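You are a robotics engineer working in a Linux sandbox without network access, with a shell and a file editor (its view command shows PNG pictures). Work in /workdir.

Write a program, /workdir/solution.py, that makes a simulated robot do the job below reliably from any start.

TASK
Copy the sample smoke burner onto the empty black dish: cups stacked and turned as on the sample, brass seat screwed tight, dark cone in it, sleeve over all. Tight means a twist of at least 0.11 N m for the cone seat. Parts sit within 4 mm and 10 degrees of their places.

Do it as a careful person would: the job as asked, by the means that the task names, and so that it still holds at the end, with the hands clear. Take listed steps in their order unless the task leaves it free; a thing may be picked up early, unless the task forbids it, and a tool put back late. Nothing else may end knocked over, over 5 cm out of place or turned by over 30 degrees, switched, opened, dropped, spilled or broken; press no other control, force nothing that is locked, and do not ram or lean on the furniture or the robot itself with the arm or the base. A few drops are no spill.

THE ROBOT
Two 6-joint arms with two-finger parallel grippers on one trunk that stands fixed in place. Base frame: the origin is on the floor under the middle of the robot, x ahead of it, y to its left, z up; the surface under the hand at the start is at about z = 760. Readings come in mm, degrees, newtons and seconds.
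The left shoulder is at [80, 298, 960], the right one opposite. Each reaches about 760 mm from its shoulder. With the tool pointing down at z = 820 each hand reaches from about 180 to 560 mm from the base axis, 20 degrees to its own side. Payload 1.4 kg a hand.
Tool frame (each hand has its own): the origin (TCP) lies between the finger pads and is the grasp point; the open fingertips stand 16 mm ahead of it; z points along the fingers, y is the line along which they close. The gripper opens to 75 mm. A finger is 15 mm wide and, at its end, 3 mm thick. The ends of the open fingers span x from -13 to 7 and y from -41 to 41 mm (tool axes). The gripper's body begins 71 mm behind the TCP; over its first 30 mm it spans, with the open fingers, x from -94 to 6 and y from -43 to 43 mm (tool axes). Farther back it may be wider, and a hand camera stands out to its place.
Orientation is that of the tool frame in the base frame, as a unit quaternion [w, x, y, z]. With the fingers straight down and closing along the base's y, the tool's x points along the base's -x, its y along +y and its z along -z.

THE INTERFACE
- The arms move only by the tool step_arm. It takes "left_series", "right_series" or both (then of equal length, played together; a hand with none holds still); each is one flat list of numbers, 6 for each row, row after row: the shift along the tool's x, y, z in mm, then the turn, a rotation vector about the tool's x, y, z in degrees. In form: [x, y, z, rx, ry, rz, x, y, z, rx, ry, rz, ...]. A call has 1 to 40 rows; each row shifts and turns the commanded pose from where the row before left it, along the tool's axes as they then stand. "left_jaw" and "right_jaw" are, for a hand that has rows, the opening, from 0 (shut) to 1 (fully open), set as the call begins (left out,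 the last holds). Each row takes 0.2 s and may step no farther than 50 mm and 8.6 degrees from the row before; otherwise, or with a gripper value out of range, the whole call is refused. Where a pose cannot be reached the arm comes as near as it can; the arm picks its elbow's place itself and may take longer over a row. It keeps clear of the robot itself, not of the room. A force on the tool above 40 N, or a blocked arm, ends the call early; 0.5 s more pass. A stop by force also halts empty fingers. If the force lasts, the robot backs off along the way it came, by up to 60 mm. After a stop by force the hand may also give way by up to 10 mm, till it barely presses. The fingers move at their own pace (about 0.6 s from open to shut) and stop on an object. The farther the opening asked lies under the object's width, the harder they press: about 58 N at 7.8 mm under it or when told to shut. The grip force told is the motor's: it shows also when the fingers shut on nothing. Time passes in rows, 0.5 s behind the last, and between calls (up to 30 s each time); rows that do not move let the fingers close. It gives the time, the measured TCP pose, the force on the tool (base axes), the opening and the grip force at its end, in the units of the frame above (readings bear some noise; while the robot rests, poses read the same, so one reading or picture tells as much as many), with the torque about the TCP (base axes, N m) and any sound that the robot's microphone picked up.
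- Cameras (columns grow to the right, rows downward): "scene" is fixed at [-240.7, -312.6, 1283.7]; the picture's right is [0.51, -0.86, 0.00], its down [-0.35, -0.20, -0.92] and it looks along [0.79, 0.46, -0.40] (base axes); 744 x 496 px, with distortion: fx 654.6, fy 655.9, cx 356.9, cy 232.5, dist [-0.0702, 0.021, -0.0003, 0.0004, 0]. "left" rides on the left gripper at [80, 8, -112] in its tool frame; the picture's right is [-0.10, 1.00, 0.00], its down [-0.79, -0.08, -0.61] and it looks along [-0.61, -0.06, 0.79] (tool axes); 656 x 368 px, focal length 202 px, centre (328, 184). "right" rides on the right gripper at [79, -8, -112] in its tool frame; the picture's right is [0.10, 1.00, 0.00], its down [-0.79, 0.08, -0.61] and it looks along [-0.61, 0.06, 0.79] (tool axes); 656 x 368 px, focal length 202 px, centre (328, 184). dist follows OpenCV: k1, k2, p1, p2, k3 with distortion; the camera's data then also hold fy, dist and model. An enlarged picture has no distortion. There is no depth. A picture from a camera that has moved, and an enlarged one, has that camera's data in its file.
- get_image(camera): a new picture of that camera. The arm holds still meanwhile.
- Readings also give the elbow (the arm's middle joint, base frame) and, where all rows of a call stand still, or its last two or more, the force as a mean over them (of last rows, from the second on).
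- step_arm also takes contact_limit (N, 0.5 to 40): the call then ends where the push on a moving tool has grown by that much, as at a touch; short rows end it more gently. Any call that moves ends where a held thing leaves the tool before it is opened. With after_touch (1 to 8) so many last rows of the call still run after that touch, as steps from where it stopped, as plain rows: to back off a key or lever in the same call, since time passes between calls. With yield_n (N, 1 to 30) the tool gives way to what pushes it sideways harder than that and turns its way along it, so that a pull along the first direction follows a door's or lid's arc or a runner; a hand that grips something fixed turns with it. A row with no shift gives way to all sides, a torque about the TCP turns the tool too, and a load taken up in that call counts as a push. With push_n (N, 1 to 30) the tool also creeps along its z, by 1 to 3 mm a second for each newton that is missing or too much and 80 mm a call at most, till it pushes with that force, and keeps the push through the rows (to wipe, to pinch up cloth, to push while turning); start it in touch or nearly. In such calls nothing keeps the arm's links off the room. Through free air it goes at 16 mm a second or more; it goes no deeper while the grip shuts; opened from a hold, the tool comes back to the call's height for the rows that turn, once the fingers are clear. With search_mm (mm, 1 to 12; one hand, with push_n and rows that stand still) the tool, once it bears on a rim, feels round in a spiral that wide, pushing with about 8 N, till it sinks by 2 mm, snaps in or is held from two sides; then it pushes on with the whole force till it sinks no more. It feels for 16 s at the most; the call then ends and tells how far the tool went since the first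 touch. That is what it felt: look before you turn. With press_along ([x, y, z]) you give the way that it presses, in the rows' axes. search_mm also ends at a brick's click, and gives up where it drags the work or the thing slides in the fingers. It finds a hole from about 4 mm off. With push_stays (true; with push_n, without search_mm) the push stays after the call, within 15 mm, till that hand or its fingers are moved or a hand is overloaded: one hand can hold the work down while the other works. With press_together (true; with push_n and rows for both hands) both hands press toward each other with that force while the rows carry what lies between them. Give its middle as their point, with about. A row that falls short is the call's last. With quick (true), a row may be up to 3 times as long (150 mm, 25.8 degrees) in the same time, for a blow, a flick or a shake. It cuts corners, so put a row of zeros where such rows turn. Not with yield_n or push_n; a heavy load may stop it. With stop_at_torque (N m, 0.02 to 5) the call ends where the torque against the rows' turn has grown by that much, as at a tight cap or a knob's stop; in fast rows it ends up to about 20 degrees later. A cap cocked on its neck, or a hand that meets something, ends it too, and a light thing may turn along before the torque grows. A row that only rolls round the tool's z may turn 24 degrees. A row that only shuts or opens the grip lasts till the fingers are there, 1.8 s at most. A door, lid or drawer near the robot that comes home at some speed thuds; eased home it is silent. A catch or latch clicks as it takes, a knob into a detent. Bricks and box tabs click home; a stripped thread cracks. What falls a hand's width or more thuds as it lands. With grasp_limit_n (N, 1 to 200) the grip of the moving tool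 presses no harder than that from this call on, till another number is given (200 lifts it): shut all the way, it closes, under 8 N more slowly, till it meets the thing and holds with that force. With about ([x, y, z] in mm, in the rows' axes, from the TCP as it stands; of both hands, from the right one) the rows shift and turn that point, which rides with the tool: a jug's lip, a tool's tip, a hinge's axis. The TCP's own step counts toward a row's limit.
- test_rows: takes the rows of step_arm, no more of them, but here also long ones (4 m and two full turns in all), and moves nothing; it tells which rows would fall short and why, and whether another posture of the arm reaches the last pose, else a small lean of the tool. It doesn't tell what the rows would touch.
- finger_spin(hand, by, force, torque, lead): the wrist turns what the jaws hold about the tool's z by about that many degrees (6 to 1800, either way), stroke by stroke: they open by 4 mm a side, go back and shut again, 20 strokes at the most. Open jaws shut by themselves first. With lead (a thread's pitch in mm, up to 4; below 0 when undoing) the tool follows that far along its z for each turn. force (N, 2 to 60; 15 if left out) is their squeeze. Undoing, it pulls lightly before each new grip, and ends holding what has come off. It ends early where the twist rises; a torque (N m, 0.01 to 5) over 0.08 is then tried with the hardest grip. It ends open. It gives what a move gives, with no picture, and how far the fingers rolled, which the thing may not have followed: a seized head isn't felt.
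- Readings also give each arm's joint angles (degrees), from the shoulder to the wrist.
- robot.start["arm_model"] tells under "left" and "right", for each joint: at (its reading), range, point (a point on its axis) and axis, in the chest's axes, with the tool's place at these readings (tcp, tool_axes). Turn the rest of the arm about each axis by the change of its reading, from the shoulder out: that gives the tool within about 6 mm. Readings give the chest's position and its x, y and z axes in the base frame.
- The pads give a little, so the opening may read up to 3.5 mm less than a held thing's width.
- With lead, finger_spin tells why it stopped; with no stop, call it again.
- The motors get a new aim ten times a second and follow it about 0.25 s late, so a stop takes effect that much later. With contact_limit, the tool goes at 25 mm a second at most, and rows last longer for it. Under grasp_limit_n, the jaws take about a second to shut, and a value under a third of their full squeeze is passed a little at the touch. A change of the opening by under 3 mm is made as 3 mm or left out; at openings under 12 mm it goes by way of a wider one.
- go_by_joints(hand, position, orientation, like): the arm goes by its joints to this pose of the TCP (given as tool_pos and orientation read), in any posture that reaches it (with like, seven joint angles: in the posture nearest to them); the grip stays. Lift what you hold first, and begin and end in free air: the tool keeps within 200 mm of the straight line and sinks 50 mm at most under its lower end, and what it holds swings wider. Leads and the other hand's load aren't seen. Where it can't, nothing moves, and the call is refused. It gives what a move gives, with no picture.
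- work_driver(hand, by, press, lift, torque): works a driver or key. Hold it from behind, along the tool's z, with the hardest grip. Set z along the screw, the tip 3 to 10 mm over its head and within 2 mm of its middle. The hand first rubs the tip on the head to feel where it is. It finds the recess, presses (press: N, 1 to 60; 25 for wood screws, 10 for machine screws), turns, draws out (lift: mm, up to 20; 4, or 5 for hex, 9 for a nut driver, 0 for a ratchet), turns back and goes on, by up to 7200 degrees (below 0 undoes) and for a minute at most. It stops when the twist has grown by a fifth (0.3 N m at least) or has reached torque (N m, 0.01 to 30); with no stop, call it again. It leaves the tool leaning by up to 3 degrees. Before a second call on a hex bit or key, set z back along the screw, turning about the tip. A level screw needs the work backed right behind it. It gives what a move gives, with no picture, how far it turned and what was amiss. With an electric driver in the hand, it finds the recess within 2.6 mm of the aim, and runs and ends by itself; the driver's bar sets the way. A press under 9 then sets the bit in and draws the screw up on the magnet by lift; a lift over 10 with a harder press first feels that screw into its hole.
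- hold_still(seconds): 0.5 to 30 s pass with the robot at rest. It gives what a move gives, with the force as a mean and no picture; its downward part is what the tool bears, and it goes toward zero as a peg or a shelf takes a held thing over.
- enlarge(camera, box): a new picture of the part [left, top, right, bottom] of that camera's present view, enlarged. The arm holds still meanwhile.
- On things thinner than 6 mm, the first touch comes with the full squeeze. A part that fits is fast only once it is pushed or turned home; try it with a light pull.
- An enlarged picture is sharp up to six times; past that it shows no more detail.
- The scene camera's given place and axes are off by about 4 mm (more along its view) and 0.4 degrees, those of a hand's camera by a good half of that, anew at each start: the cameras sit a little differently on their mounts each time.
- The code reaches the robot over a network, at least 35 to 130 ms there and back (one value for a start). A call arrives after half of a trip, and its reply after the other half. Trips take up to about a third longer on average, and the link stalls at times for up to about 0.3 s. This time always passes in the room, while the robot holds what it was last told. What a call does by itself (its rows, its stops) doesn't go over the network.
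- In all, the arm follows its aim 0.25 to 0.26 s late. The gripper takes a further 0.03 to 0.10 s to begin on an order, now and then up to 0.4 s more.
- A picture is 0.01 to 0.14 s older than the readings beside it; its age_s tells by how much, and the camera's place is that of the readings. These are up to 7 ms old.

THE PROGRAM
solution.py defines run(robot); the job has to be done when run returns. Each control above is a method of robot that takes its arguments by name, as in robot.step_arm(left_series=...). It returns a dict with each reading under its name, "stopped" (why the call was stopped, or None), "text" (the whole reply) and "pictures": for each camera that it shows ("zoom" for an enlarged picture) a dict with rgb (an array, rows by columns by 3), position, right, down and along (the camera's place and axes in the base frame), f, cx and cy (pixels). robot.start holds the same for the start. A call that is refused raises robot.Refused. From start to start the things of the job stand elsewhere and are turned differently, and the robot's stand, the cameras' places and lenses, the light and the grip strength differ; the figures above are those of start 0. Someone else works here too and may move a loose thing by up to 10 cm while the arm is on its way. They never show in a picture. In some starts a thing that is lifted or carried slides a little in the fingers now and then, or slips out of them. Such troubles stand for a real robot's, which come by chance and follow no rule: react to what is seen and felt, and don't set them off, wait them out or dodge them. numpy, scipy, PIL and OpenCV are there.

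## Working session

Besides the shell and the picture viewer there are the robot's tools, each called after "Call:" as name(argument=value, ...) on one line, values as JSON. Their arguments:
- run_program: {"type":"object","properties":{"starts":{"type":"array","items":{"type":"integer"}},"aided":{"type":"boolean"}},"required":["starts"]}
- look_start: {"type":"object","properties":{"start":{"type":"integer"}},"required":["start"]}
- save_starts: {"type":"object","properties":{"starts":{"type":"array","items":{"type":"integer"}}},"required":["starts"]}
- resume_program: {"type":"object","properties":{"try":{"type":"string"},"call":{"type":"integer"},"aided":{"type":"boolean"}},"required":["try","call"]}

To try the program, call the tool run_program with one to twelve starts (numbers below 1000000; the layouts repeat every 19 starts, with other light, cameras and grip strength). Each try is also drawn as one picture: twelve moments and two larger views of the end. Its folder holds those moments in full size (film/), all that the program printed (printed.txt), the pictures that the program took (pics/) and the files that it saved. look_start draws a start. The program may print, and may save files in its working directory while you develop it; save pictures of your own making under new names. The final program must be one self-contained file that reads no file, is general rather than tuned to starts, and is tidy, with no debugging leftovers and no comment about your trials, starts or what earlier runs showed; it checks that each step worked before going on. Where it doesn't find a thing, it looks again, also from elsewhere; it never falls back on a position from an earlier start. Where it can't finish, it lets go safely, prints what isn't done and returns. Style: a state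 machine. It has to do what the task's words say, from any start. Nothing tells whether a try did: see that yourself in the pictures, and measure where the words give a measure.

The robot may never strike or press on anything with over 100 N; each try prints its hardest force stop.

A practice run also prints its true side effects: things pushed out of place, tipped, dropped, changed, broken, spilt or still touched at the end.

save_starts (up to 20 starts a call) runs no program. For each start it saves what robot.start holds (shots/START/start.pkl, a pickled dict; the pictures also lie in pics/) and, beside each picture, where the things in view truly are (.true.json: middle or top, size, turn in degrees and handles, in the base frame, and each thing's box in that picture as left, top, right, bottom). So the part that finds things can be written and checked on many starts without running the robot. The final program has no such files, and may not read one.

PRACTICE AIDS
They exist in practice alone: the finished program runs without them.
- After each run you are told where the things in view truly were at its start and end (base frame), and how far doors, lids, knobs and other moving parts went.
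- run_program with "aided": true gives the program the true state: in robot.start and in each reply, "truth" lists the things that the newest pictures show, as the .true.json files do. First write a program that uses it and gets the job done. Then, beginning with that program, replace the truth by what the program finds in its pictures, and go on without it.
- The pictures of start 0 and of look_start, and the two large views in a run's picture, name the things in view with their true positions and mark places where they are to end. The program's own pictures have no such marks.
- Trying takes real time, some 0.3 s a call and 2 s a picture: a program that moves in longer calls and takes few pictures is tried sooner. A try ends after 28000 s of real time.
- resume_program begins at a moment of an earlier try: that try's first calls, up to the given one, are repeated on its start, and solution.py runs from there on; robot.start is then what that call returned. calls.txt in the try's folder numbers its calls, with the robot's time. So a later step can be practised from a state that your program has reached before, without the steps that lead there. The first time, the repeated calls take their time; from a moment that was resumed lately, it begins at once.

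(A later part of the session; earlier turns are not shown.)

```bash
cd /workdir && cat build.sh && wc -l p*.py devhook.py && cat p1_geom.py p2_vision.py
```

```text
#!/bin/bash
cd /workdir; cat p1_geom.py p2_vision.py p2b_search.py p3_arm.py p4_bench.py p5_plan.py p6_job.py > solution.py
[ "$1" = dev ] && cat devhook.py >> solution.py
python3 -c "import ast;ast.parse(open('/workdir/solution.py').read())" && wc -l solution.py
  142 p1_geom.py
  289 p2_vision.py
  101 p2b_search.py
  321 p3_arm.py
  287 p4_bench.py
  147 p5_plan.py
  478 p6_job.py
   72 devhook.py
 1837 total
"""Builds a copy of the sample smoke burner on the empty dish.

Lengths are in mm and angles in degrees; poses are 4 x 4 matrices. A thing's frame stands at the middle
of its foot with z up; for a cup that is the foot of its hub, and x points to its leaf.
"""
import itertools
from collections import Counter
from dataclasses import dataclass

import cv2
import numpy as np
from scipy.optimize import least_squares
from scipy.spatial.transform import Rotation

# ---------------------------------------------------------------------------------------------------
# The things
# ---------------------------------------------------------------------------------------------------

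TABLE = 760.0
DISH_RADIUS, DISH_INNER, DISH_HEIGHT, DISH_FLOOR = 67.0, 63.0, 17.0, 5.0
BOSS_RADIUS, BOSS_TOP = 12.0, 18.0
POST_HALF, POST_SHOULDER, STUD_RADIUS, POST_TOP = 4.0, 83.0, 3.0, 99.0
HUB_RADIUS, HUB_HEIGHT, HOLE_HALF, LEAF_HEIGHT = 11.0, 24.0, 4.3, 12.0
LEAVES = {"green cup": (29.5, 21.0), "teal cup": (26.5, 18.0), "pink cup": (23.5, 15.0)}  # offset, radius
SEAT_RADIUS, SEAT_INNER, SEAT_HEIGHT, SEAT_NECK, SEAT_FLOOR = 14.5, 11.1, 19.0, 7.0, 13.0
CONE_RADIUS, CONE_HEIGHT = 8.5, 31.5
SLEEVE_RADIUS, SLEEVE_WALL, SLEEVE_HEIGHT, SLEEVE_BAND = 58.2, 3.0, 140.0, 5.0
PLINTH_HEIGHT, PLINTH_HALF = 26.0, 68.0
STACK_TOP = BOSS_TOP + len(LEAVES) * HUB_HEIGHT


# ---------------------------------------------------------------------------------------------------
# Poses and kinematics (all of it works on stacks of poses, too)
# ---------------------------------------------------------------------------------------------------

X, Y, Z = range(3)
inv = np.linalg.inv
norm = np.linalg.norm


def shift(x=0.0, y=0.0, z=0.0):
    step = np.stack(np.broadcast_arrays(x, y, z), -1)
    pose = np.tile(np.eye(4), step.shape[:-1] + (1, 1))
    pose[..., :3, 3] = step
    return pose


def spin(axis, degrees):
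    angle = np.radians(np.asarray(degrees, float))
    pose = np.tile(np.eye(4), angle.shape + (1, 1))
    i, j = (axis + 1) % 3, (axis + 2) % 3
    pose[..., i, i] = pose[..., j, j] = np.cos(angle)
    pose[..., j, i], pose[..., i, j] = np.sin(angle), -np.sin(angle)
    return pose


def from_step(step):
    """The pose of a step: a shift followed by a rotation vector."""
    pose = shift(*step[:3])
    pose[:3, :3] = Rotation.from_rotvec(step[3:], degrees=True).as_matrix()
    return pose


def to_step(pose):
    return np.concatenate([pose[..., :3, 3], Rotation.from_matrix(pose[..., :3, :3]).as_rotvec(degrees=True)], -1)


def carry(pose, points):
    return np.asarray(points) @ np.swapaxes(pose[..., :3, :3], -1, -2) + pose[..., None, :3, 3]


def wrap(angle, period=360.0):
    return (angle + period / 2) % period - period / 2


def bearing(vector):
    return np.degrees(np.arctan2(vector[..., 1], vector[..., 0]))


def heading(pose):
    return bearing(pose[..., :3, 0])


def lean(pose):
    return np.degrees(np.arccos(np.clip(pose[..., 2, 2], -1, 1)))


def upright(pose):
    return shift(*pose[:3, 3]) @ spin(Z, heading(pose))


def between(a, b, shares):
    """Poses along the straight way from a to b."""
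    turn = to_step(inv(a) @ b)[3:]
    return np.array([shift(*(s * (b - a)[:3, 3])) @ a @ from_step(np.r_[0, 0, 0, s * turn]) for s in shares])


FINGERS_DOWN = spin(Y, 180)
JOINT_RANGE = np.array([[-148, 148], [-88, 118], [2, 175], [-88, 88], [-88, 88], [-118, 118]])
SHOULDER_OUT, UPPER_ARM, FOREARM, WRIST_LINK, CRANK, HAND = 20.0, 264.0, (245.0, 60.0), 74.0, 44.0, 166.3


def tool_pose(point, yaw, tilt):
    """Fingers down with the camera behind them, seen along yaw; tilt leans the fingertips forward."""
    return shift(*np.moveaxis(np.asarray(point, float), -1, 0)) @ spin(Z, yaw) @ spin(Y, -tilt) @ FINGERS_DOWN


def links(base, joints):
    """The poses of the elbow, the wrist and the tool."""
    q = np.moveaxis(np.asarray(joints, float), -1, 0)
    elbow = shift(*base) @ spin(Z, q[0]) @ shift(SHOULDER_OUT) @ spin(Y, q[1]) @ shift(z=UPPER_ARM)
    wrist = elbow @ spin(Y, q[2] - 90) @ shift(FOREARM[0], 0, FOREARM[1]) @ spin(Y, q[3] - 90)
    hand = wrist @ shift(z=-WRIST_LINK) @ spin(X, q[4]) @ spin(Z, q[5])
    return elbow, wrist, hand @ shift(-CRANK, 0, -HAND) @ FINGERS_DOWN


def forward(base, joints):
    return links(base, joints)[-1]


def inverse(base, tool):
    """The joint angles of a tool pose; out of reach, the elbow comes out beyond its range."""
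    hand = tool @ FINGERS_DOWN @ shift(CRANK, 0, HAND)
    arm = hand[..., :3, 3] - base
    swing = bearing(arm)
    m = spin(Z, -swing) @ hand
    pitch = np.arctan2(m[..., 0, 2], m[..., 2, 2])
    out = norm(arm[..., :2], axis=-1) - SHOULDER_OUT + WRIST_LINK * np.sin(pitch)
    up = arm[..., 2] + WRIST_LINK * np.cos(pitch)
    fore = np.hypot(*FOREARM)
    bend = np.arccos(np.clip((out ** 2 + up ** 2 - UPPER_ARM ** 2 - fore ** 2) / (2 * UPPER_ARM * fore), -1, 1))
    shoulder = np.arctan2(out, up) - np.arctan2(fore * np.sin(bend), UPPER_ARM + fore * np.cos(bend))
    elbow = np.where(bend > 0.3, bend + np.arctan2(FOREARM[1], FOREARM[0]), -1.0)
    rest = [shoulder, elbow, pitch + np.pi - shoulder - elbow, -np.arcsin(np.clip(m[..., 1, 2], -1, 1)),
            np.arctan2(m[..., 1, 0], m[..., 1, 1])]
    return np.stack([swing, *np.degrees(rest)], -1)


def joint_margin(joints):
    return np.minimum(joints - JOINT_RANGE[:, 0], JOINT_RANGE[:, 1] - joints).min(-1)


# ---------------------------------------------------------------------------------------------------
# Outlines: short pieces of a thing's edges (pairs of points), as seen from an eye in the thing's frame
# ---------------------------------------------------------------------------------------------------

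CORNERS = np.array([[1, 1], [-1, 1], [-1, -1], [1, -1]])


def ring(radius, z, count, x=0.0):
    angle = np.linspace(0, 2 * np.pi, count, endpoint=False)[:, None] + [0, 0.01]
    return np.stack([x + radius * np.cos(angle), radius * np.sin(angle), z + 0 * angle], -1)


def line(a, b, count):
    share = ((np.arange(count) + 0.5) / count)[:, None] + [0, 0.01]
    return np.asarray(a, float) + share[..., None] * np.subtract(b, a)


def facing(pieces, eye, least=0.15):
    """The pieces of a ring on the side towards the eye, or with least below 0 on the other side."""
    out, view = pieces[:, 0, :2], eye[:2] - pieces[:, 0, :2]
    share = (out * view).sum(1) / (norm(out, axis=1) * norm(view, axis=1))
    return pieces[share > least] if least > 0 else pieces[share < least]


def flanks(eye, r0, z0, r1, z1, count):
    """The two sides of a round body."""
    half = np.arccos(np.clip((r0 + (r1 - r0) * (eye[2] - z0) / (z1 - z0)) / norm(eye[:2]), -1, 1))
    angles = np.arctan2(eye[1], eye[0]) + np.array([-half, half])
    return np.concatenate([line([r0 * np.cos(a), r0 * np.sin(a), z0], [r1 * np.cos(a), r1 * np.sin(a), z1], count)
                           for a in angles])


def square_sides(half, z, count):
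    return [line([*half * (0.9 * a + 0.1 * b), z], [*half * (0.1 * a + 0.9 * b), z], count)
            for a, b in zip(CORNERS, np.roll(CORNERS, -1, 0))]


def hidden_by(points, eye, radius, z0, z1):
    """Which points a cylinder around the z axis hides from the eye."""
    view = eye - points
    a, b = (view[:, :2] ** 2).sum(1) + 1e-9, (points[:, :2] * view[:, :2]).sum(1)
    root = np.sqrt(np.maximum(b * b - a * ((points[:, :2] ** 2).sum(1) - radius ** 2), 0))
    enter, leave = np.maximum((-b - root) / a, 1e-3), np.minimum((-b + root) / a, 1)
    heights = points[:, 2] + np.stack([enter, leave]) * view[:, 2]
    return (leave > enter) & (heights.max(0) > z0) & (heights.min(0) < z1)


def unless_behind(pieces, eye, radius, z0, z1):
    return pieces[~hidden_by(pieces[:, 0], eye, radius, z0, z1)]


def dish_outline(eye):
    rings = [ring(DISH_RADIUS, DISH_HEIGHT, 60), ring(DISH_INNER, DISH_HEIGHT, 60), ring(BOSS_RADIUS, BOSS_TOP, 16)]
    parts = [unless_behind(np.concatenate(rings), eye, 6.5, 0, POST_TOP)]
    parts += [line([*POST_HALF * c, BOSS_TOP + 5], [*POST_HALF * c, POST_SHOULDER - 1], 20)
              for c in CORNERS if (c * eye[:2]).max() > POST_HALF]
    for side in square_sides(POST_HALF, POST_SHOULDER, 5):
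        if side[2, 0, :2] @ eye[:2] > 0.3 * POST_HALF * norm(eye[:2]):
            parts.append(side)
    parts += [flanks(eye, STUD_RADIUS, 89, STUD_RADIUS, 97, 6), facing(ring(1.9, POST_TOP, 12), eye, -0.5)]
    return np.concatenate(parts)


def cup_outline(eye):
    return np.concatenate([ring(HUB_RADIUS, HUB_HEIGHT, 44), *square_sides(HOLE_HALF, HUB_HEIGHT, 7),
                           flanks(eye, HUB_RADIUS + 0.5, 14, HUB_RADIUS + 0.05, 23, 5)])


def seat_outline(eye):
    return np.concatenate([ring(SEAT_RADIUS, SEAT_HEIGHT, 53), facing(ring(SEAT_INNER, SEAT_HEIGHT, 41), eye, -0.01),
                           facing(ring(SEAT_INNER, SEAT_FLOOR, 31), eye, -0.5),
                           facing(ring(SEAT_RADIUS, SEAT_NECK, 37), eye),
                           flanks(eye, SEAT_RADIUS + 0.2, SEAT_NECK, SEAT_RADIUS + 0.2, SEAT_HEIGHT - 1, 5)])


def cone_outline(eye):
    return np.concatenate([flanks(eye, 8.2, 4, 4.0, 27, 12), facing(ring(8.0, 1.0, 24), eye),
                           facing(ring(2.6, 30.6, 12), eye, -0.3)])


def sleeve_outline(eye):
    return np.concatenate([ring(SLEEVE_RADIUS, z, 60) for z in (SLEEVE_HEIGHT, SLEEVE_HEIGHT - SLEEVE_BAND)] +
                          [facing(ring(SLEEVE_RADIUS, z, 60), eye) for z in (0, SLEEVE_BAND)])


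def sample_outline(eye):
    return np.concatenate([*(ring(SLEEVE_RADIUS, DISH_FLOOR + z, 60) for z in (SLEEVE_HEIGHT, SLEEVE_HEIGHT - SLEEVE_BAND)),
                           *(facing(ring(radius, DISH_HEIGHT, 60), eye) for radius in (DISH_RADIUS, DISH_INNER))])


def finger_outline(gap):
    one = np.concatenate([line([5.8, 2.45, 14], [5.7, 5.75, -4], 10), line([5.85, 7.55, -14], [5.75, 18.6, -40], 10),
                          line([-5.5, -0.7, 12], [-45.65, 1.9, -30], 16), line([5.4, 0.3, 14], [5.4, 2.2, 14], 3)])
    one = one + [0, gap / 2, 0]
    return np.concatenate([one, one * [1, -1, 1]])


def gripper_hulls(gap):
    """Convex bodies, in the tool's frame, that cover what the hand's own camera sees of the gripper."""
    finger = np.array([[7, -1, 15], [7, 3.5, 15], [-6, -1.5, 15], [-75, 1, -60], [7, 1, -60], [7, 28, -55]])
    finger = finger + [0, gap / 2, 0]
    wide = max(46, gap / 2 + 34)
    return [finger, finger * [1, -1, 1], np.array(list(itertools.product((-94, 7), (-wide, wide), (-140, -56))))]


def solids(name):
    """Cylinders (x, radius, bottom, top) that cover a thing."""
    if name in LEAVES:
        offset, radius = LEAVES[name]
        return [(0, HUB_RADIUS + 0.5, 0, HUB_HEIGHT), (offset, radius + 1.5, 0, LEAF_HEIGHT)]
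    return {"seat": [(0, SEAT_RADIUS + 0.5, 0, SEAT_HEIGHT)],
            "cone": [(0, CONE_RADIUS, 0, 15), (0, 6.5, 15, CONE_HEIGHT)],
            "sleeve": [(0, SLEEVE_RADIUS, 0, SLEEVE_HEIGHT)],
            "dish": [(0, DISH_RADIUS, 0, DISH_HEIGHT), (0, 6, 0, POST_TOP)],
            "sample": [(0, DISH_RADIUS + 3, -PLINTH_HEIGHT, DISH_HEIGHT),
                       (0, SLEEVE_RADIUS, 0, DISH_FLOOR + SLEEVE_HEIGHT)]}[name]


OUTLINES = {"dish": dish_outline, "seat": seat_outline, "cone": cone_outline, "sleeve": sleeve_outline,
            "sample": sample_outline,
            **{name: cup_outline for name in LEAVES}}


# ---------------------------------------------------------------------------------------------------
# Pictures, and fitting outlines to them
# ---------------------------------------------------------------------------------------------------

def camera_pose(shot):
    pose = shift(*shot["position"])
    pose[:3, :3] = Rotation.from_matrix(np.stack([shot["right"], shot["down"], shot["along"]], 1)).as_matrix()
    return pose


class Picture:
    """A picture without distortion. The points that its methods take are in the camera's frame."""

    def __init__(self, rgb, focal, centre, covered=None):
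        self.rgb, self.focal, self.centre = rgb, float(focal), np.asarray(centre, float)
        self.covered = np.zeros(rgb.shape[:2], np.uint8) if covered is None else covered
        self.tensor = None

    @classmethod
    def of(cls, shot):
        rgb, focal, centre = np.ascontiguousarray(shot["rgb"]), shot["f"], (shot["cx"] - 0.5, shot["cy"] - 0.5)
        if "dist" in shot:
            given, even = (np.array([[focal, 0, centre[0]], [0, fy, centre[1]], [0, 0, 1]])
                           for fy in (shot.get("fy", focal), focal))
            rgb = cv2.undistort(rgb, given, np.asarray(shot["dist"], float), None, even)
        return cls(rgb, focal, centre)

    def shrunk(self, factor):
        if factor > 0.8:
            return self
        rgb, covered = (cv2.resize(image, None, fx=factor, fy=factor, interpolation=cv2.INTER_AREA)
                        for image in (self.rgb, self.covered))
        return Picture(rgb, self.focal * factor, (self.centre + 0.5) * factor - 0.5, covered)

    def project(self, points):
        return self.centre + self.focal * points[..., :2] / np.maximum(points[..., 2:], 1.0)

    def ray(self, pixel):
        return np.r_[(pixel - self.centre) / self.focal, 1.0]

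    def cover(self, corners):
        cv2.fillConvexPoly(self.covered, cv2.convexHull(self.project(corners).round().astype(np.int32)), 255)

    @staticmethod
    def sample(image, pixels, outside=0):
        flat = pixels.reshape(-1, 2).astype(np.float32)
        rows = np.resize(flat, (len(flat) // 1000 + 1, 1000, 2))
        values = cv2.remap(image, rows, None, cv2.INTER_LINEAR, borderValue=outside)
        return values.reshape(-1, *image.shape[2:])[:len(flat)].reshape(pixels.shape[:-1] + image.shape[2:])

    def shows(self, pixels):
        return self.sample(self.covered, pixels, 255) < 64

    def contrast(self, pixels, normals):
        """How steeply the colour changes along the normals, and not across them."""
        if self.tensor is None:
            image = cv2.GaussianBlur(16 * np.sqrt(self.rgb.astype(np.float32) + 8), (0, 0), 0.9)
            gx, gy = (cv2.Sobel(image, cv2.CV_32F, *order, scale=1 / 8) for order in ((1, 0), (0, 1)))
            self.tensor = np.dstack([(gx * gx - gy * gy).sum(2), 2 * (gx * gy).sum(2)])
            self.tensor[self.covered > 0] = 0
        tensor = self.sample(self.tensor, pixels)
        a, b = normals[:, :1], normals[:, 1:]
        return np.sqrt(np.maximum(tensor[..., 0] * (a * a - b * b) + tensor[..., 1] * 2 * a * b, 0))

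    def trace(self, pieces):
        """The pixels and normals of an outline's pieces."""
        ends = self.project(pieces)
        along = ends[:, 1] - ends[:, 0]
        return ends[:, 0], along[:, ::-1] * [-1, 1] / (norm(along, axis=1)[:, None] + 1e-12)

    def edge_offsets(self, pixels, normals, reach):
        """How far along its normal the nearest clear edge lies from each pixel, and how clear it is."""
        steps = np.arange(-reach - 1, reach + 1.01, 0.5)
        strength = self.contrast(pixels[:, None] + steps[:, None] * normals[:, None], normals)
        inner = strength[:, 2:-2]
        peaks = (inner >= strength[:, 1:-3]) & (inner > strength[:, 3:-1]) & (inner > 1.2)
        merit = peaks * inner / (inner + 6) * np.exp(-(steps[2:-2] / reach) ** 2)
        best, rows = merit.argmax(1) + 2, np.arange(len(pixels))
        before, peak, after = (strength[rows, best + k] for k in (-2, 0, 2))
        fine = np.clip((after - before) / (2 * np.maximum(2 * peak - before - after, 1e-3)), -0.6, 0.6)
        return steps[best] + fine, peaks.any(1) * peak / (peak + 3)


@dataclass
class Fit:
    pose: np.ndarray      # of the thing, in the camera's frame
    support: float        # the share of its visible outline that lies on edges
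    count: int            # how many pieces of the outline were visible
    covariance: np.ndarray


def concealed(points, blockers):
    """Which points, in the camera's frame, lie behind one of the cylinders (pose, radius, bottom, top)."""
    hidden = np.zeros(len(points), bool)
    for place, radius, z0, z1 in blockers:
        back = inv(place)
        hidden |= hidden_by(carry(back, points), back[:3, 3], radius, z0, z1)
    return hidden


def visible_pieces(outline, pose, blockers):
    pieces = carry(pose, outline(inv(pose)[:3, 3]))
    return pieces[~concealed(pieces[:, 0], blockers)]


def refine(pictures, outline, pose, prior, spread, blockers, reaches):
    """Pulls the outline onto the edges of pictures from one place; spread is the prior's, per step axis."""
    stiffness = np.diag(1 / np.square(np.asarray(spread, float)))
    for reach in reaches:
        pieces = visible_pieces(outline, pose, blockers)
        slopes, misses, weights = [], [], []
        for picture in pictures:
            shown = pieces[picture.shows(picture.project(pieces[:, 0]))]
            pixels, normals = picture.trace(shown)
            miss, weight = picture.edge_offsets(pixels, normals, reach)
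            points = shown[:, 0]
            pull = np.c_[normals, -(normals * points[:, :2]).sum(1) / points[:, 2]] * picture.focal / points[:, 2:]
            pull, local = pull @ pose[:3, :3], carry(inv(pose), points)
            slopes.append(np.c_[pull, np.radians(np.cross(local, pull))])
            misses.append(miss)
            weights.append(weight)
        slope, miss, weight = (np.concatenate(part) for part in (slopes, misses, weights))
        step = np.zeros(6)
        for _ in range(4):
            trust = weight / (1 + ((miss - slope @ step) / (0.3 * reach)) ** 2) ** 2 / 0.8 ** 2
            normal = slope.T @ (trust[:, None] * slope) + stiffness
            step = np.linalg.solve(normal, slope.T @ (trust * miss) - stiffness @ to_step(inv(prior) @ pose))
        pose = pose @ from_step(step)
    agrees = (np.abs(miss - slope @ step) < 1.0) * np.minimum(weight / 0.5, 1)
    return Fit(pose, agrees.sum() / max(len(agrees), 20), len(agrees), inv(normal))


def best_shifts(picture, pieces, reach, count):
    """The shifts (pixels) under which the outline best matches the edges, each with its score."""
    pixels, normals = picture.trace(pieces[::max(1, len(pieces) // 90)])
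    steps = np.arange(-np.ceil(reach), np.ceil(reach) + 0.5)
    grid = np.stack(np.meshgrid(steps, steps), -1)
    strength = picture.contrast(pixels[:, None] + grid.reshape(-1, 2), normals)
    score = (strength / (strength + 6)).mean(0).reshape(grid.shape[:2]).astype(np.float32)
    peaks = np.argwhere(score >= cv2.dilate(score, np.ones((5, 5))))
    return sorted(((score[i, j], grid[i, j]) for i, j in peaks), key=lambda peak: -peak[0])[:count]


def fit_outline(pictures, outline, guesses, spread, blockers=(), tries=3):
    """Finds the thing near one of the guessed poses. The first picture shows the most of it."""
    first = pictures[0]
    extent = np.ptp(first.project(carry(guesses[0], outline(inv(guesses[0])[:3, 3])[:, 0])), axis=0).max()
    small = first.shrunk((150 if extent * guesses[0][2, 3] / first.focal > 80 else 60) / extent)
    starts = []
    for guess in guesses:
        pieces = visible_pieces(outline, guess, blockers)
        if len(pieces) < 10:
            continue
        reach = np.clip(2.5 * spread[0] * small.focal / guess[2, 3], 3, 60)
        middle = pieces[:, 0].mean(0)
        for score, moved in best_shifts(small, pieces, reach, tries):
            ray = small.ray(small.project(middle) + moved)
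            swing = np.degrees(np.cross(middle / norm(middle), ray / norm(ray)))
            starts.append((score, from_step(np.r_[0, 0, 0, swing]) @ guess, guess))
    fits = [Fit(guesses[0], 0.0, 0, np.eye(6) * 1e4)]
    for _, pose, guess in sorted(starts, key=lambda start: -start[0])[:tries + len(guesses) // 2]:
        pose = refine([small], outline, pose, guess, spread, blockers, (4, 3, 2, 2)).pose
        fits.append(refine(pictures, outline, pose, guess, spread, blockers, (4, 3, 2, 2, 2)))
    return max(fits, key=lambda fit: fit.support)
```

```bash
cd /workdir && cat p2b_search.py p3_arm.py
```

```text
# ---------------------------------------------------------------------------------------------------
# Searching the table by edges and colours
# ---------------------------------------------------------------------------------------------------

# Hue, how far it may be off, and the ranges of saturation and of brightness.
COLOURS = {"gold": (43, 13, (0.33, 0.95), (0.22, 1.0)), "green cup": (108, 25, (0.25, 1.0), (0.15, 1.0)),
           "teal cup": (178, 16, (0.35, 1.0), (0.28, 1.0)), "pink cup": (337, 16, (0.12, 0.52), (0.35, 1.0)),
           "brown": (18, 13, (0.3, 0.75), (0.1, 0.55)), "black": (0, 180, (0.0, 0.3), (0.0, 0.35))}


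def likeness(rgb, colour):
    """From 0 to 1: how well each of the RGB values fits a colour."""
    hue, saturation, value = cv2.cvtColor(rgb.reshape(-1, 1, 3).astype(np.float32) / 255, cv2.COLOR_RGB2HSV)[:, 0].T
    middle, width, saturations, values = COLOURS[colour]
    off = [np.maximum(np.abs(wrap(hue - middle)) - width, 0) / 7,
           (saturation - saturation.clip(*saturations)) / 0.07, (value - value.clip(*values)) / 0.07]
    return np.exp(-np.square(off).sum(0)).reshape(rgb.shape[:-1])


def patches(name, eye):
    """Points on a thing that the eye sees, in groups of one colour."""
    def near_side(radius, *heights):
        return np.concatenate([facing(ring(radius, z, 14), eye * [9, 9, 1], 0.2)[:, 0] for z in heights])

    if name in LEAVES:
        return [(name, np.concatenate([near_side(HUB_RADIUS, 15, 20), ring(8, HUB_HEIGHT, 5)[:, 0]]))]
    if name == "seat":
        return [("gold", np.concatenate([near_side(SEAT_RADIUS, 10, 16), ring(9, SEAT_HEIGHT, 6)[:, 0]]))]
    if name == "cone":
        return [("brown", np.concatenate([ring(4, 5, 5), ring(3, 13, 4), ring(1.5, 22, 3)])[:, 0])]
    if name == "dish":
        return [("gold", line([0, 0, 40], [0, 0, 95], 10)[:, 0]), ("black", ring(45, DISH_FLOOR, 14)[:, 0])]
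    rim = ring(SLEEVE_RADIUS - 1, SLEEVE_HEIGHT - SLEEVE_BAND / 2, 36)[:, 0]
    if name == "sleeve":
        return [("gold", rim), ("gold", near_side(SLEEVE_RADIUS, SLEEVE_BAND / 2))]
    return [("gold", rim + [0, 0, DISH_FLOOR]), ("black", near_side(DISH_RADIUS, 6, 11))]


def colour_match(picture, name, pose, moves=np.zeros((1, 3))):
    """How well a thing's colours fit, at its pose in the camera's frame shifted by each of the moves."""
    shares = []
    for colour, points in patches(name, inv(pose)[:3, 3]):
        pixels = picture.project(carry(pose, points)[:, None] + moves)
        shown = picture.shows(pixels)
        shares.append((likeness(picture.sample(picture.rgb, pixels), colour) * shown).sum(0)
                      / np.maximum(shown.sum(0), 0.6 * len(points) + 1e-3))
    return shares[0] * (0.5 + 0.5 * shares[-1])


def foot_height(name):
    return TABLE + PLINTH_HEIGHT * (name == "sample")


def scan(picture, camera, name, area):
    """The spots (score, x, y) in the area (two corners) at which the picture seems to show the thing."""
    step, side = 2.0, 30
    xs, ys = (np.arange(low, high, step * side) for low, high in zip(*area))
    offsets = np.stack(np.meshgrid(*2 * [np.arange(side) * step], indexing="ij"), -1).reshape(-1, 2)
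    back, middle = inv(camera), offsets.mean(0)
    moves = (offsets - middle) @ back[:3, :2].T
    scores, smaller = np.zeros((len(xs), side, len(ys), side), np.float32), {}
    for (i, x), (j, y) in itertools.product(enumerate(xs), enumerate(ys)):
        pose = back @ shift(x + middle[0], y + middle[1], foot_height(name))
        if pose[2, 3] < 80:
            continue
        level = max(0, round(2 * np.log2(picture.focal / pose[2, 3] * step / 1.6)))
        if level not in smaller:
            smaller[level] = picture.shrunk(0.5 ** (level / 2))
        small = smaller[level]
        colours = colour_match(small, name, pose, moves)
        likely = colours > 0.25
        if likely.any():
            pieces = visible_pieces(OUTLINES[name], pose, [])
            pieces = pieces[::max(1, len(pieces) // 45)]
            strength = small.contrast(small.project(pieces[:, :1] + moves[likely]), small.trace(pieces)[1])
            colours[likely] *= (strength / (strength + 6)).mean(0)
            scores[i, :, j] = (colours * likely).reshape(side, side)
    scores = scores.reshape(len(xs) * side, -1)
    peaks = np.argwhere((scores >= cv2.dilate(scores, np.ones((15, 15)))) & (scores > 0.05))
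    return sorted(((scores[i, j], xs[0] + i * step, ys[0] + j * step) for i, j in peaks), reverse=True)


def leaf_matches(picture, name, pose, turns, blockers=()):
    """How well the colours fit a cup's leaf, with the cup at its pose turned by each of the turns."""
    offset, radius = LEAVES[name]
    leaf = np.concatenate([ring(radius - 2, LEAF_HEIGHT - 1, 14, offset), ring(radius / 2, 6, 8, offset)])[:, 0]
    points = carry(pose @ spin(Z, turns), leaf).reshape(-1, 3)
    pixels = picture.project(points)
    shown = picture.shows(pixels) & ~concealed(points, [(pose, HUB_RADIUS + 1, 0, HUB_HEIGHT), *blockers])
    fits, shown = likeness(picture.sample(picture.rgb, pixels), name) * shown, shown.reshape(len(turns), -1)
    return fits.reshape(shown.shape).sum(1) / np.maximum(shown.sum(1), len(leaf) / 2)


def peak_direction(turns, matches):
    """The middle of the highest peak of matches around the circle, and how far it stands above the rest."""
    apart = np.abs(wrap(turns - turns[matches.argmax()]))
    weights = np.maximum(matches - matches.max() / 2, 0) * (apart < 70)
    middle = np.degrees(np.angle((weights * np.exp(1j * np.radians(turns))).sum()))
    return middle, matches.max() - matches[apart >= 70].max()

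# ---------------------------------------------------------------------------------------------------
# The arms
# ---------------------------------------------------------------------------------------------------

HANDS = ("left", "right")
FULL_GAP = 75.0
PICTURE_SIZE = np.array([656, 368])


class Setback(Exception):
    """A step did not work; the job looks at how things stand and goes on from there."""


def joint_errors(joints, model):
    """What the joints' readings miss: six offsets, and the sag of the three joints that bear the weight."""
    q = np.radians(joints)
    fore = np.sin(q[..., 1] + q[..., 2] - np.arctan2(FOREARM[1], FOREARM[0]))
    loads = [0.5 * (np.sin(q[..., 1]) + fore) - 0.7, fore - 0.9, -np.sin(q[..., 1:4].sum(-1)) + 0.3]
    return model[:6] + np.stack([0 * fore, *(k * load for k, load in zip(model[6:], loads)), 0 * fore, 0 * fore], -1)


def body_spheres(gap):
    """Spheres (x, y, z, radius) that cover the gripper and its camera, in the tool's frame."""
    finger = np.array([[3, 2, 12, 4], [-4, 2, 12, 4], [1, 2, 3, 6], [-10, 2, 3, 6], [-1, 4, -12, 8], [-22, 3, -11, 7],
                       [-3, 9, -30, 11], [-22, 9, -30, 11], [-41, 6, -29, 9], [-7, 16, -52, 15], [-33, 16, -52, 15],
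                       [-60, 14, -52, 14], [-83, 14, -60, 12]]) + [0, gap / 2, 0, 0]
    body = [[x, y, -84, 21] for x in (-13, -44, -75) for y in (-26, 0, 26)]
    motor = [[-44, 0, -118, 36], [-44, 0, -166, 68], [-80, 0, -110, 20]]
    camera = [[x, 0, -124, 12] for x in (5, 25, 45, 65)] + [[87, 0, -121, 26]]
    return np.concatenate([finger, finger * [1, -1, 1, 1], body, motor, camera])


def load_spheres(name):
    """Spheres that cover a carried thing, in its own frame."""
    if name == "sleeve":
        return np.array([[*piece[0], 10] for z in (8, 40, 70, 100, 130) for radius, count in ((50, 24), (30, 9), (10, 3))
                         for piece in ring(radius, z, count)])
    spheres = []
    for x, radius, z0, z1 in solids(name):
        small = min(radius, (z1 - z0) / 2)
        spheres += [[*piece[0], small + 1] for piece in ring(radius - small, (z0 + z1) / 2, 8, x)]
    return np.array(spheres)


def eased(count):
    """Shares of a way that starts and ends gently."""
    share = np.arange(1, count + 1) / count
    return share if count < 3 else 0.35 * share + 0.65 * (1 - np.cos(np.pi * share)) / 2


class Arm:
    """One arm and its camera. Poses are true ones unless they are called readings."""

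    def __init__(self, robot, hand):
        self.robot, self.hand = robot, hand
        start = robot.start
        x, y, _ = np.add(start["chest position"], start["arm_model"][hand]["point"][0])
        self.base = np.array([x, y, start["chest position"][2] + start["arm_model"][hand]["point"][1][2]])
        self.side = np.sign(y)
        self.model = np.zeros(9)
        self.load = self.held = None
        self.note(start)
        self.aim, self.opening = self.reading, self.gap
        self.wide = Picture.of(start["pictures"][hand])
        self.told_mount = inv(self.reading) @ camera_pose(start["pictures"][hand])
        self.mount = self.told_mount

    def note(self, reply):
        w, x, y, z = reply[self.hand + "_orientation"]
        self.reading = shift(*reply[self.hand + "_tool_pos"])
        self.reading[:3, :3] = Rotation.from_quat([x, y, z, w]).as_matrix()
        self.gap = reply[self.hand + "_finger_gap"]
        self.force, self.torque = (np.array(reply[self.hand + key]) for key in ("_ft_force", "_torque"))

    def true_pose(self, reading, model=None):
        joints = inverse(self.base, reading)
        return forward(self.base, joints + joint_errors(joints, self.model if model is None else model))

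    def joints_for(self, pose):
        joints = inverse(self.base, pose)
        return joints - joint_errors(joints - self.model[:6], self.model)

    @property
    def pose(self):
        return self.true_pose(self.reading)

    @property
    def camera(self):
        return self.pose @ self.mount

    @property
    def load_pose(self):
        return self.pose @ self.held

    @property
    def load_aim(self):
        return (self.true_pose(self.aim) @ self.held)[:3, 3]

    @property
    def twist(self):
        """The torque with which the held thing resists being turned clockwise about the upright."""
        return self.torque[2] + np.cross((self.pose - self.load_pose)[:3, 3] / 1000, self.force)[2]

    def give(self, force):
        """About how far the aim has to lie below the tool for the soft joints to press down with the force."""
        return force * 2.5 * (norm(self.pose[:2, 3] - self.base[:2]) / 475) ** 2

    def centred(self, pose):
        """A thing's pose in the tool once the fingers have shut on its middle."""
        held = inv(self.pose) @ pose
        held[1, 3] -= (held @ shift(z=15))[1, 3]
        return held

    def take(self, name, pose):
        self.load, self.held = name, inv(self.pose) @ pose if name == "sleeve" else self.centred(pose)

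    def azimuth(self, point):
        return bearing(np.asarray(point) - self.base)

    def spheres(self, poses, gap=None, load=None):
        """Centres and radii of spheres that cover the hand, the forearm and a load (name, pose in the tool)."""
        spheres = body_spheres(self.opening if gap is None else gap)
        if load is not None:
            carried = load_spheres(load[0])
            spheres = np.concatenate([spheres, np.c_[carry(load[1], carried[:, :3]), carried[:, 3]]])
        elbow, wrist = (pose[..., None, :3, 3] for pose in links(self.base, inverse(self.base, poses))[:2])
        forearm = wrist + np.linspace(0, 1, 4)[:, None] * (elbow - wrist)
        centres = np.concatenate([carry(poses, spheres[:, :3]), forearm], -2)
        return centres.astype(np.float32), np.r_[spheres[:, 3], 4 * [50]].astype(np.float32)

    def clearance(self, poses, obstacles, gap=None, load=None):
        """How far the hand and a load stay from upright cylinders (x, y, radius, top), and the hand from the table."""
        centres, radii = self.spheres(poses, gap, load)
        least = np.where(np.arange(len(radii)) < len(body_spheres(0)), centres[..., 2] - TABLE + 5, 1e3)
        for x, y, radius, top in np.asarray(obstacles, np.float32):
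            aside = np.hypot(centres[..., 0] - x, centres[..., 1] - y) - radius
            least = np.minimum(least, np.hypot(np.maximum(aside, 0), np.maximum(centres[..., 2] - top, 0)))
        return (least - radii).min(-1)

    def distance(self, poses, other):
        """How far the arm stays from another arm's spheres."""
        centres, radii = self.spheres(poses)
        apart = norm(centres[..., None, :] - other[0].reshape(-1, 3), axis=-1)
        return (apart - radii[:, None] - np.resize(other[1], apart.shape[-1])).min((-1, -2))

    def margin(self, poses):
        return joint_margin(self.joints_for(poses))

    # Moving

    def play(self, readings, still=0, opening=None, **options):
        """Aims at the given readings row by row. Returns why the arm stopped early, if it did."""
        aims = [self.aim, *readings]
        aims += aims[-1:] * still
        if opening is not None:
            self.opening = opening
            options[self.hand + "_jaw"] = float(np.clip(opening / FULL_GAP, 0, 1))
        for first in range(0, len(aims) - 1, 40):
            part = np.array(aims[first:first + 41])
            rows = to_step(inv(part[:-1]) @ part[1:]).round(4)
            reply = self.robot.step_arm(**{self.hand + "_series": rows.ravel().tolist()}, **options)
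            self.note(reply)
            short = any("out of reach" in key for key in reply)
            self.aim = self.reading if reply["stopped"] or short else part[-1]
            if reply["stopped"] or short:
                return reply["stopped"] or "out of reach"
        return None

    def readings_for(self, poses):
        return forward(self.base, self.joints_for(np.asarray(poses)))

    def drive(self, readings, **options):
        stop = self.play(readings, **options)
        if stop:
            raise Setback(f"the {self.hand} arm stopped early ({stop})")

    def follow(self, poses, **options):
        """Aims at poses that lie a row apart."""
        self.drive(self.readings_for(poses), **options)

    def straight(self, goal, pace=20.0, start=None):
        """Poses on the straight way to the goal, about pace mm apart at the most."""
        start = self.true_pose(self.aim) if start is None else start
        step = to_step(inv(start) @ goal)
        rows = max(norm(step[:3]) / pace, norm(step[3:]) / min(7.0, pace))
        return between(start, goal, eased(int(1.4 * rows) + 1))

    def sweep(self, goal, pace=30.0, start=None):
        """Poses on the way to the goal along which the joints turn evenly."""
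        a, b = inverse(self.base, self.true_pose(self.aim) if start is None else start), inverse(self.base, goal)
        way = forward(self.base, np.linspace(a, b, 13))
        steps = to_step(inv(way[:-1]) @ way[1:])
        rows = 12 * max(norm(steps[:, :3], axis=1).max() / pace, norm(steps[:, 3:], axis=1).max() / min(7.5, pace / 3))
        return forward(self.base, a + eased(int(1.4 * rows) + 1)[:, None] * (b - a))

    def circle(self, centre, turn, rise=0.0, pace=7.0):
        """Poses that take the aim round an upright axis."""
        shares = eased(int(1.3 * abs(turn) / pace) + 1)
        x, y, _ = centre
        return shift(x, y, rise * shares) @ spin(Z, turn * shares) @ shift(-x, -y) @ self.true_pose(self.aim)

    def rise(self, height, pace=8.0, **options):
        self.follow(self.straight(shift(z=height) @ self.true_pose(self.aim), pace), **options)

    def nudge(self, goal, gain=1.0, pace=4.0, **options):
        """Shifts the aim by what the joints still lack of the goal."""
        lack = self.joints_for(goal) - inverse(self.base, self.reading)
        aim = forward(self.base, inverse(self.base, self.aim) + gain * lack)
        step = to_step(inv(self.aim) @ aim)
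        rows = int(max(norm(step[:3]) / pace, norm(step[3:]) / 4)) + 1
        self.drive(between(self.aim, aim, eased(rows)), **options)

    def miss(self, goal):
        return to_step(inv(goal) @ self.pose)

    def settle(self, goal, within=1.0, tries=5):
        """Corrects until the soft joints have come to the goal."""
        for _ in range(tries):
            miss = self.miss(goal)
            if norm(miss[:3]) < within and norm(miss[3:]) < 0.6 * within:
                break
            self.nudge(goal, 0.9)

    def reach(self, goal, within, pace, **options):
        self.nudge(goal, pace=pace, **options)
        self.settle(goal, within)

    def open(self, gap):
        self.play([], still=2 + int(abs(gap - self.gap) / 25), opening=gap)

    def shut(self, force):
        self.play([], still=1, opening=0.0, grasp_limit_n=force)
        self.play([], still=2)

    # Looking

    def look(self, points=None, zoom=6.0):
        """A picture enlarged on the given points, or the whole view. It also renews the reading."""
        box = None
        if points is not None:
            pixels = self.wide.project(carry(inv(self.camera), points)).clip(0, PICTURE_SIZE)
            size = PICTURE_SIZE * max(1 / zoom, (np.ptp(pixels, axis=0) / PICTURE_SIZE).max())
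            corner = ((pixels.min(0) + pixels.max(0) - size) / 2).clip(0, PICTURE_SIZE - size)
            box = [int(round(value)) for value in (*corner, *(corner + size))]
        if box is None or box[2] - box[0] > 0.9 * PICTURE_SIZE[0]:
            shot = self.robot.get_image(camera=self.hand)["pictures"][self.hand]
        else:
            shot = self.robot.enlarge(camera=self.hand, box=box)["pictures"]["zoom"]
        self.reading = camera_pose(shot) @ inv(self.told_mount)
        return Picture.of(shot)

    def view(self, points=None):
        """As look, with the gripper covered."""
        picture = self.look(points)
        for hull in gripper_hulls(self.gap):
            picture.cover(carry(inv(self.mount), hull))
        return picture

    def tiles(self):
        """Points that mark out overlapping parts of the camera's view."""
        for column, row in itertools.product((0, 0.3, 0.6), (0, 0.32)):
            pixels = (np.array([[0, 0], [0.4, 0.4]]) + [column, row]) * PICTURE_SIZE
            yield carry(self.camera, [300 * self.wide.ray(pixel) for pixel in pixels])

    def sees(self, points):
        """Which of the points lie in the camera's view, clear of the gripper."""
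        picture = Picture(self.wide.rgb, self.wide.focal, self.wide.centre)
        for hull in gripper_hulls(self.gap):
            picture.cover(carry(inv(self.mount), hull))
        return picture.shows(picture.project(carry(inv(self.camera), points)))

    def find_mount(self):
        """Measures, from the outline of the empty fingers, where the camera sits on the hand."""
        outline = finger_outline(self.gap)
        picture = self.look(carry(self.pose, outline[:, 0]), zoom=3.0)
        fit = fit_outline([picture], lambda eye: outline, [inv(self.told_mount)], [2, 2, 2, 0.15, 0.15, 0.15])
        if fit.support > 0.6:
            self.mount = inv(fit.pose)
        return fit.support > 0.6


class Calibration:
    """Finds the arms' joint errors from things that were seen standing upright on the table."""

    def __init__(self, arms):
        self.arms, self.sightings = arms, []

    def count(self, arm):
        return sum(sighting[0] == self.arms.index(arm) for sighting in self.sightings)

    def add(self, arm, fit, landmark, foot):
        """Sightings with the same landmark are of a thing that has not moved in between."""
        spread = np.sqrt(np.diag(fit.covariance))
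        self.sightings.append((self.arms.index(arm), arm.reading, fit.pose, landmark, foot,
                               0.7 + 0.7 * norm(spread[:3]), 0.2 + 1.5 * spread[3:5].max()))
        self.solve()

    def solve(self):
        hands, readings, seen, landmarks, feet, places, leans = (np.array(part) for part in zip(*self.sightings))
        same = (landmarks[:, None] == landmarks) / places ** 2
        same /= same.sum(1, keepdims=True)
        typical = [tool_pose([[350, 200 * arm.side, 830], [420, 50 * arm.side, 900]], 0, 0) for arm in self.arms]

        def misfits(models):
            things, priors = np.empty_like(seen), []
            for index, (arm, model) in enumerate(zip(self.arms, models.reshape(-1, 9))):
                mine = hands == index
                things[mine] = arm.true_pose(readings[mine], model) @ arm.mount @ seen[mine]
                priors += [model / [1.5, 2, 2.5, 3, 2, 3, 0.7, 0.7, 0.7],
                           (arm.true_pose(typical[index], model) - typical[index])[:, :3, 3].ravel() / 9]
            spots = things[:, :2, 3]
            return np.concatenate([(things[:, :2, 2] / np.radians(leans)[:, None]).ravel(),
                                   ((spots - same @ spots) / places[:, None]).ravel(),
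                                   (things[:, 2, 3] - feet) / places, *priors])

        models = least_squares(misfits, np.concatenate([arm.model for arm in self.arms]), loss="soft_l1",
                               f_scale=1.5, max_nfev=12).x
        for arm, model in zip(self.arms, models.reshape(-1, 9)):
            arm.model = model
```

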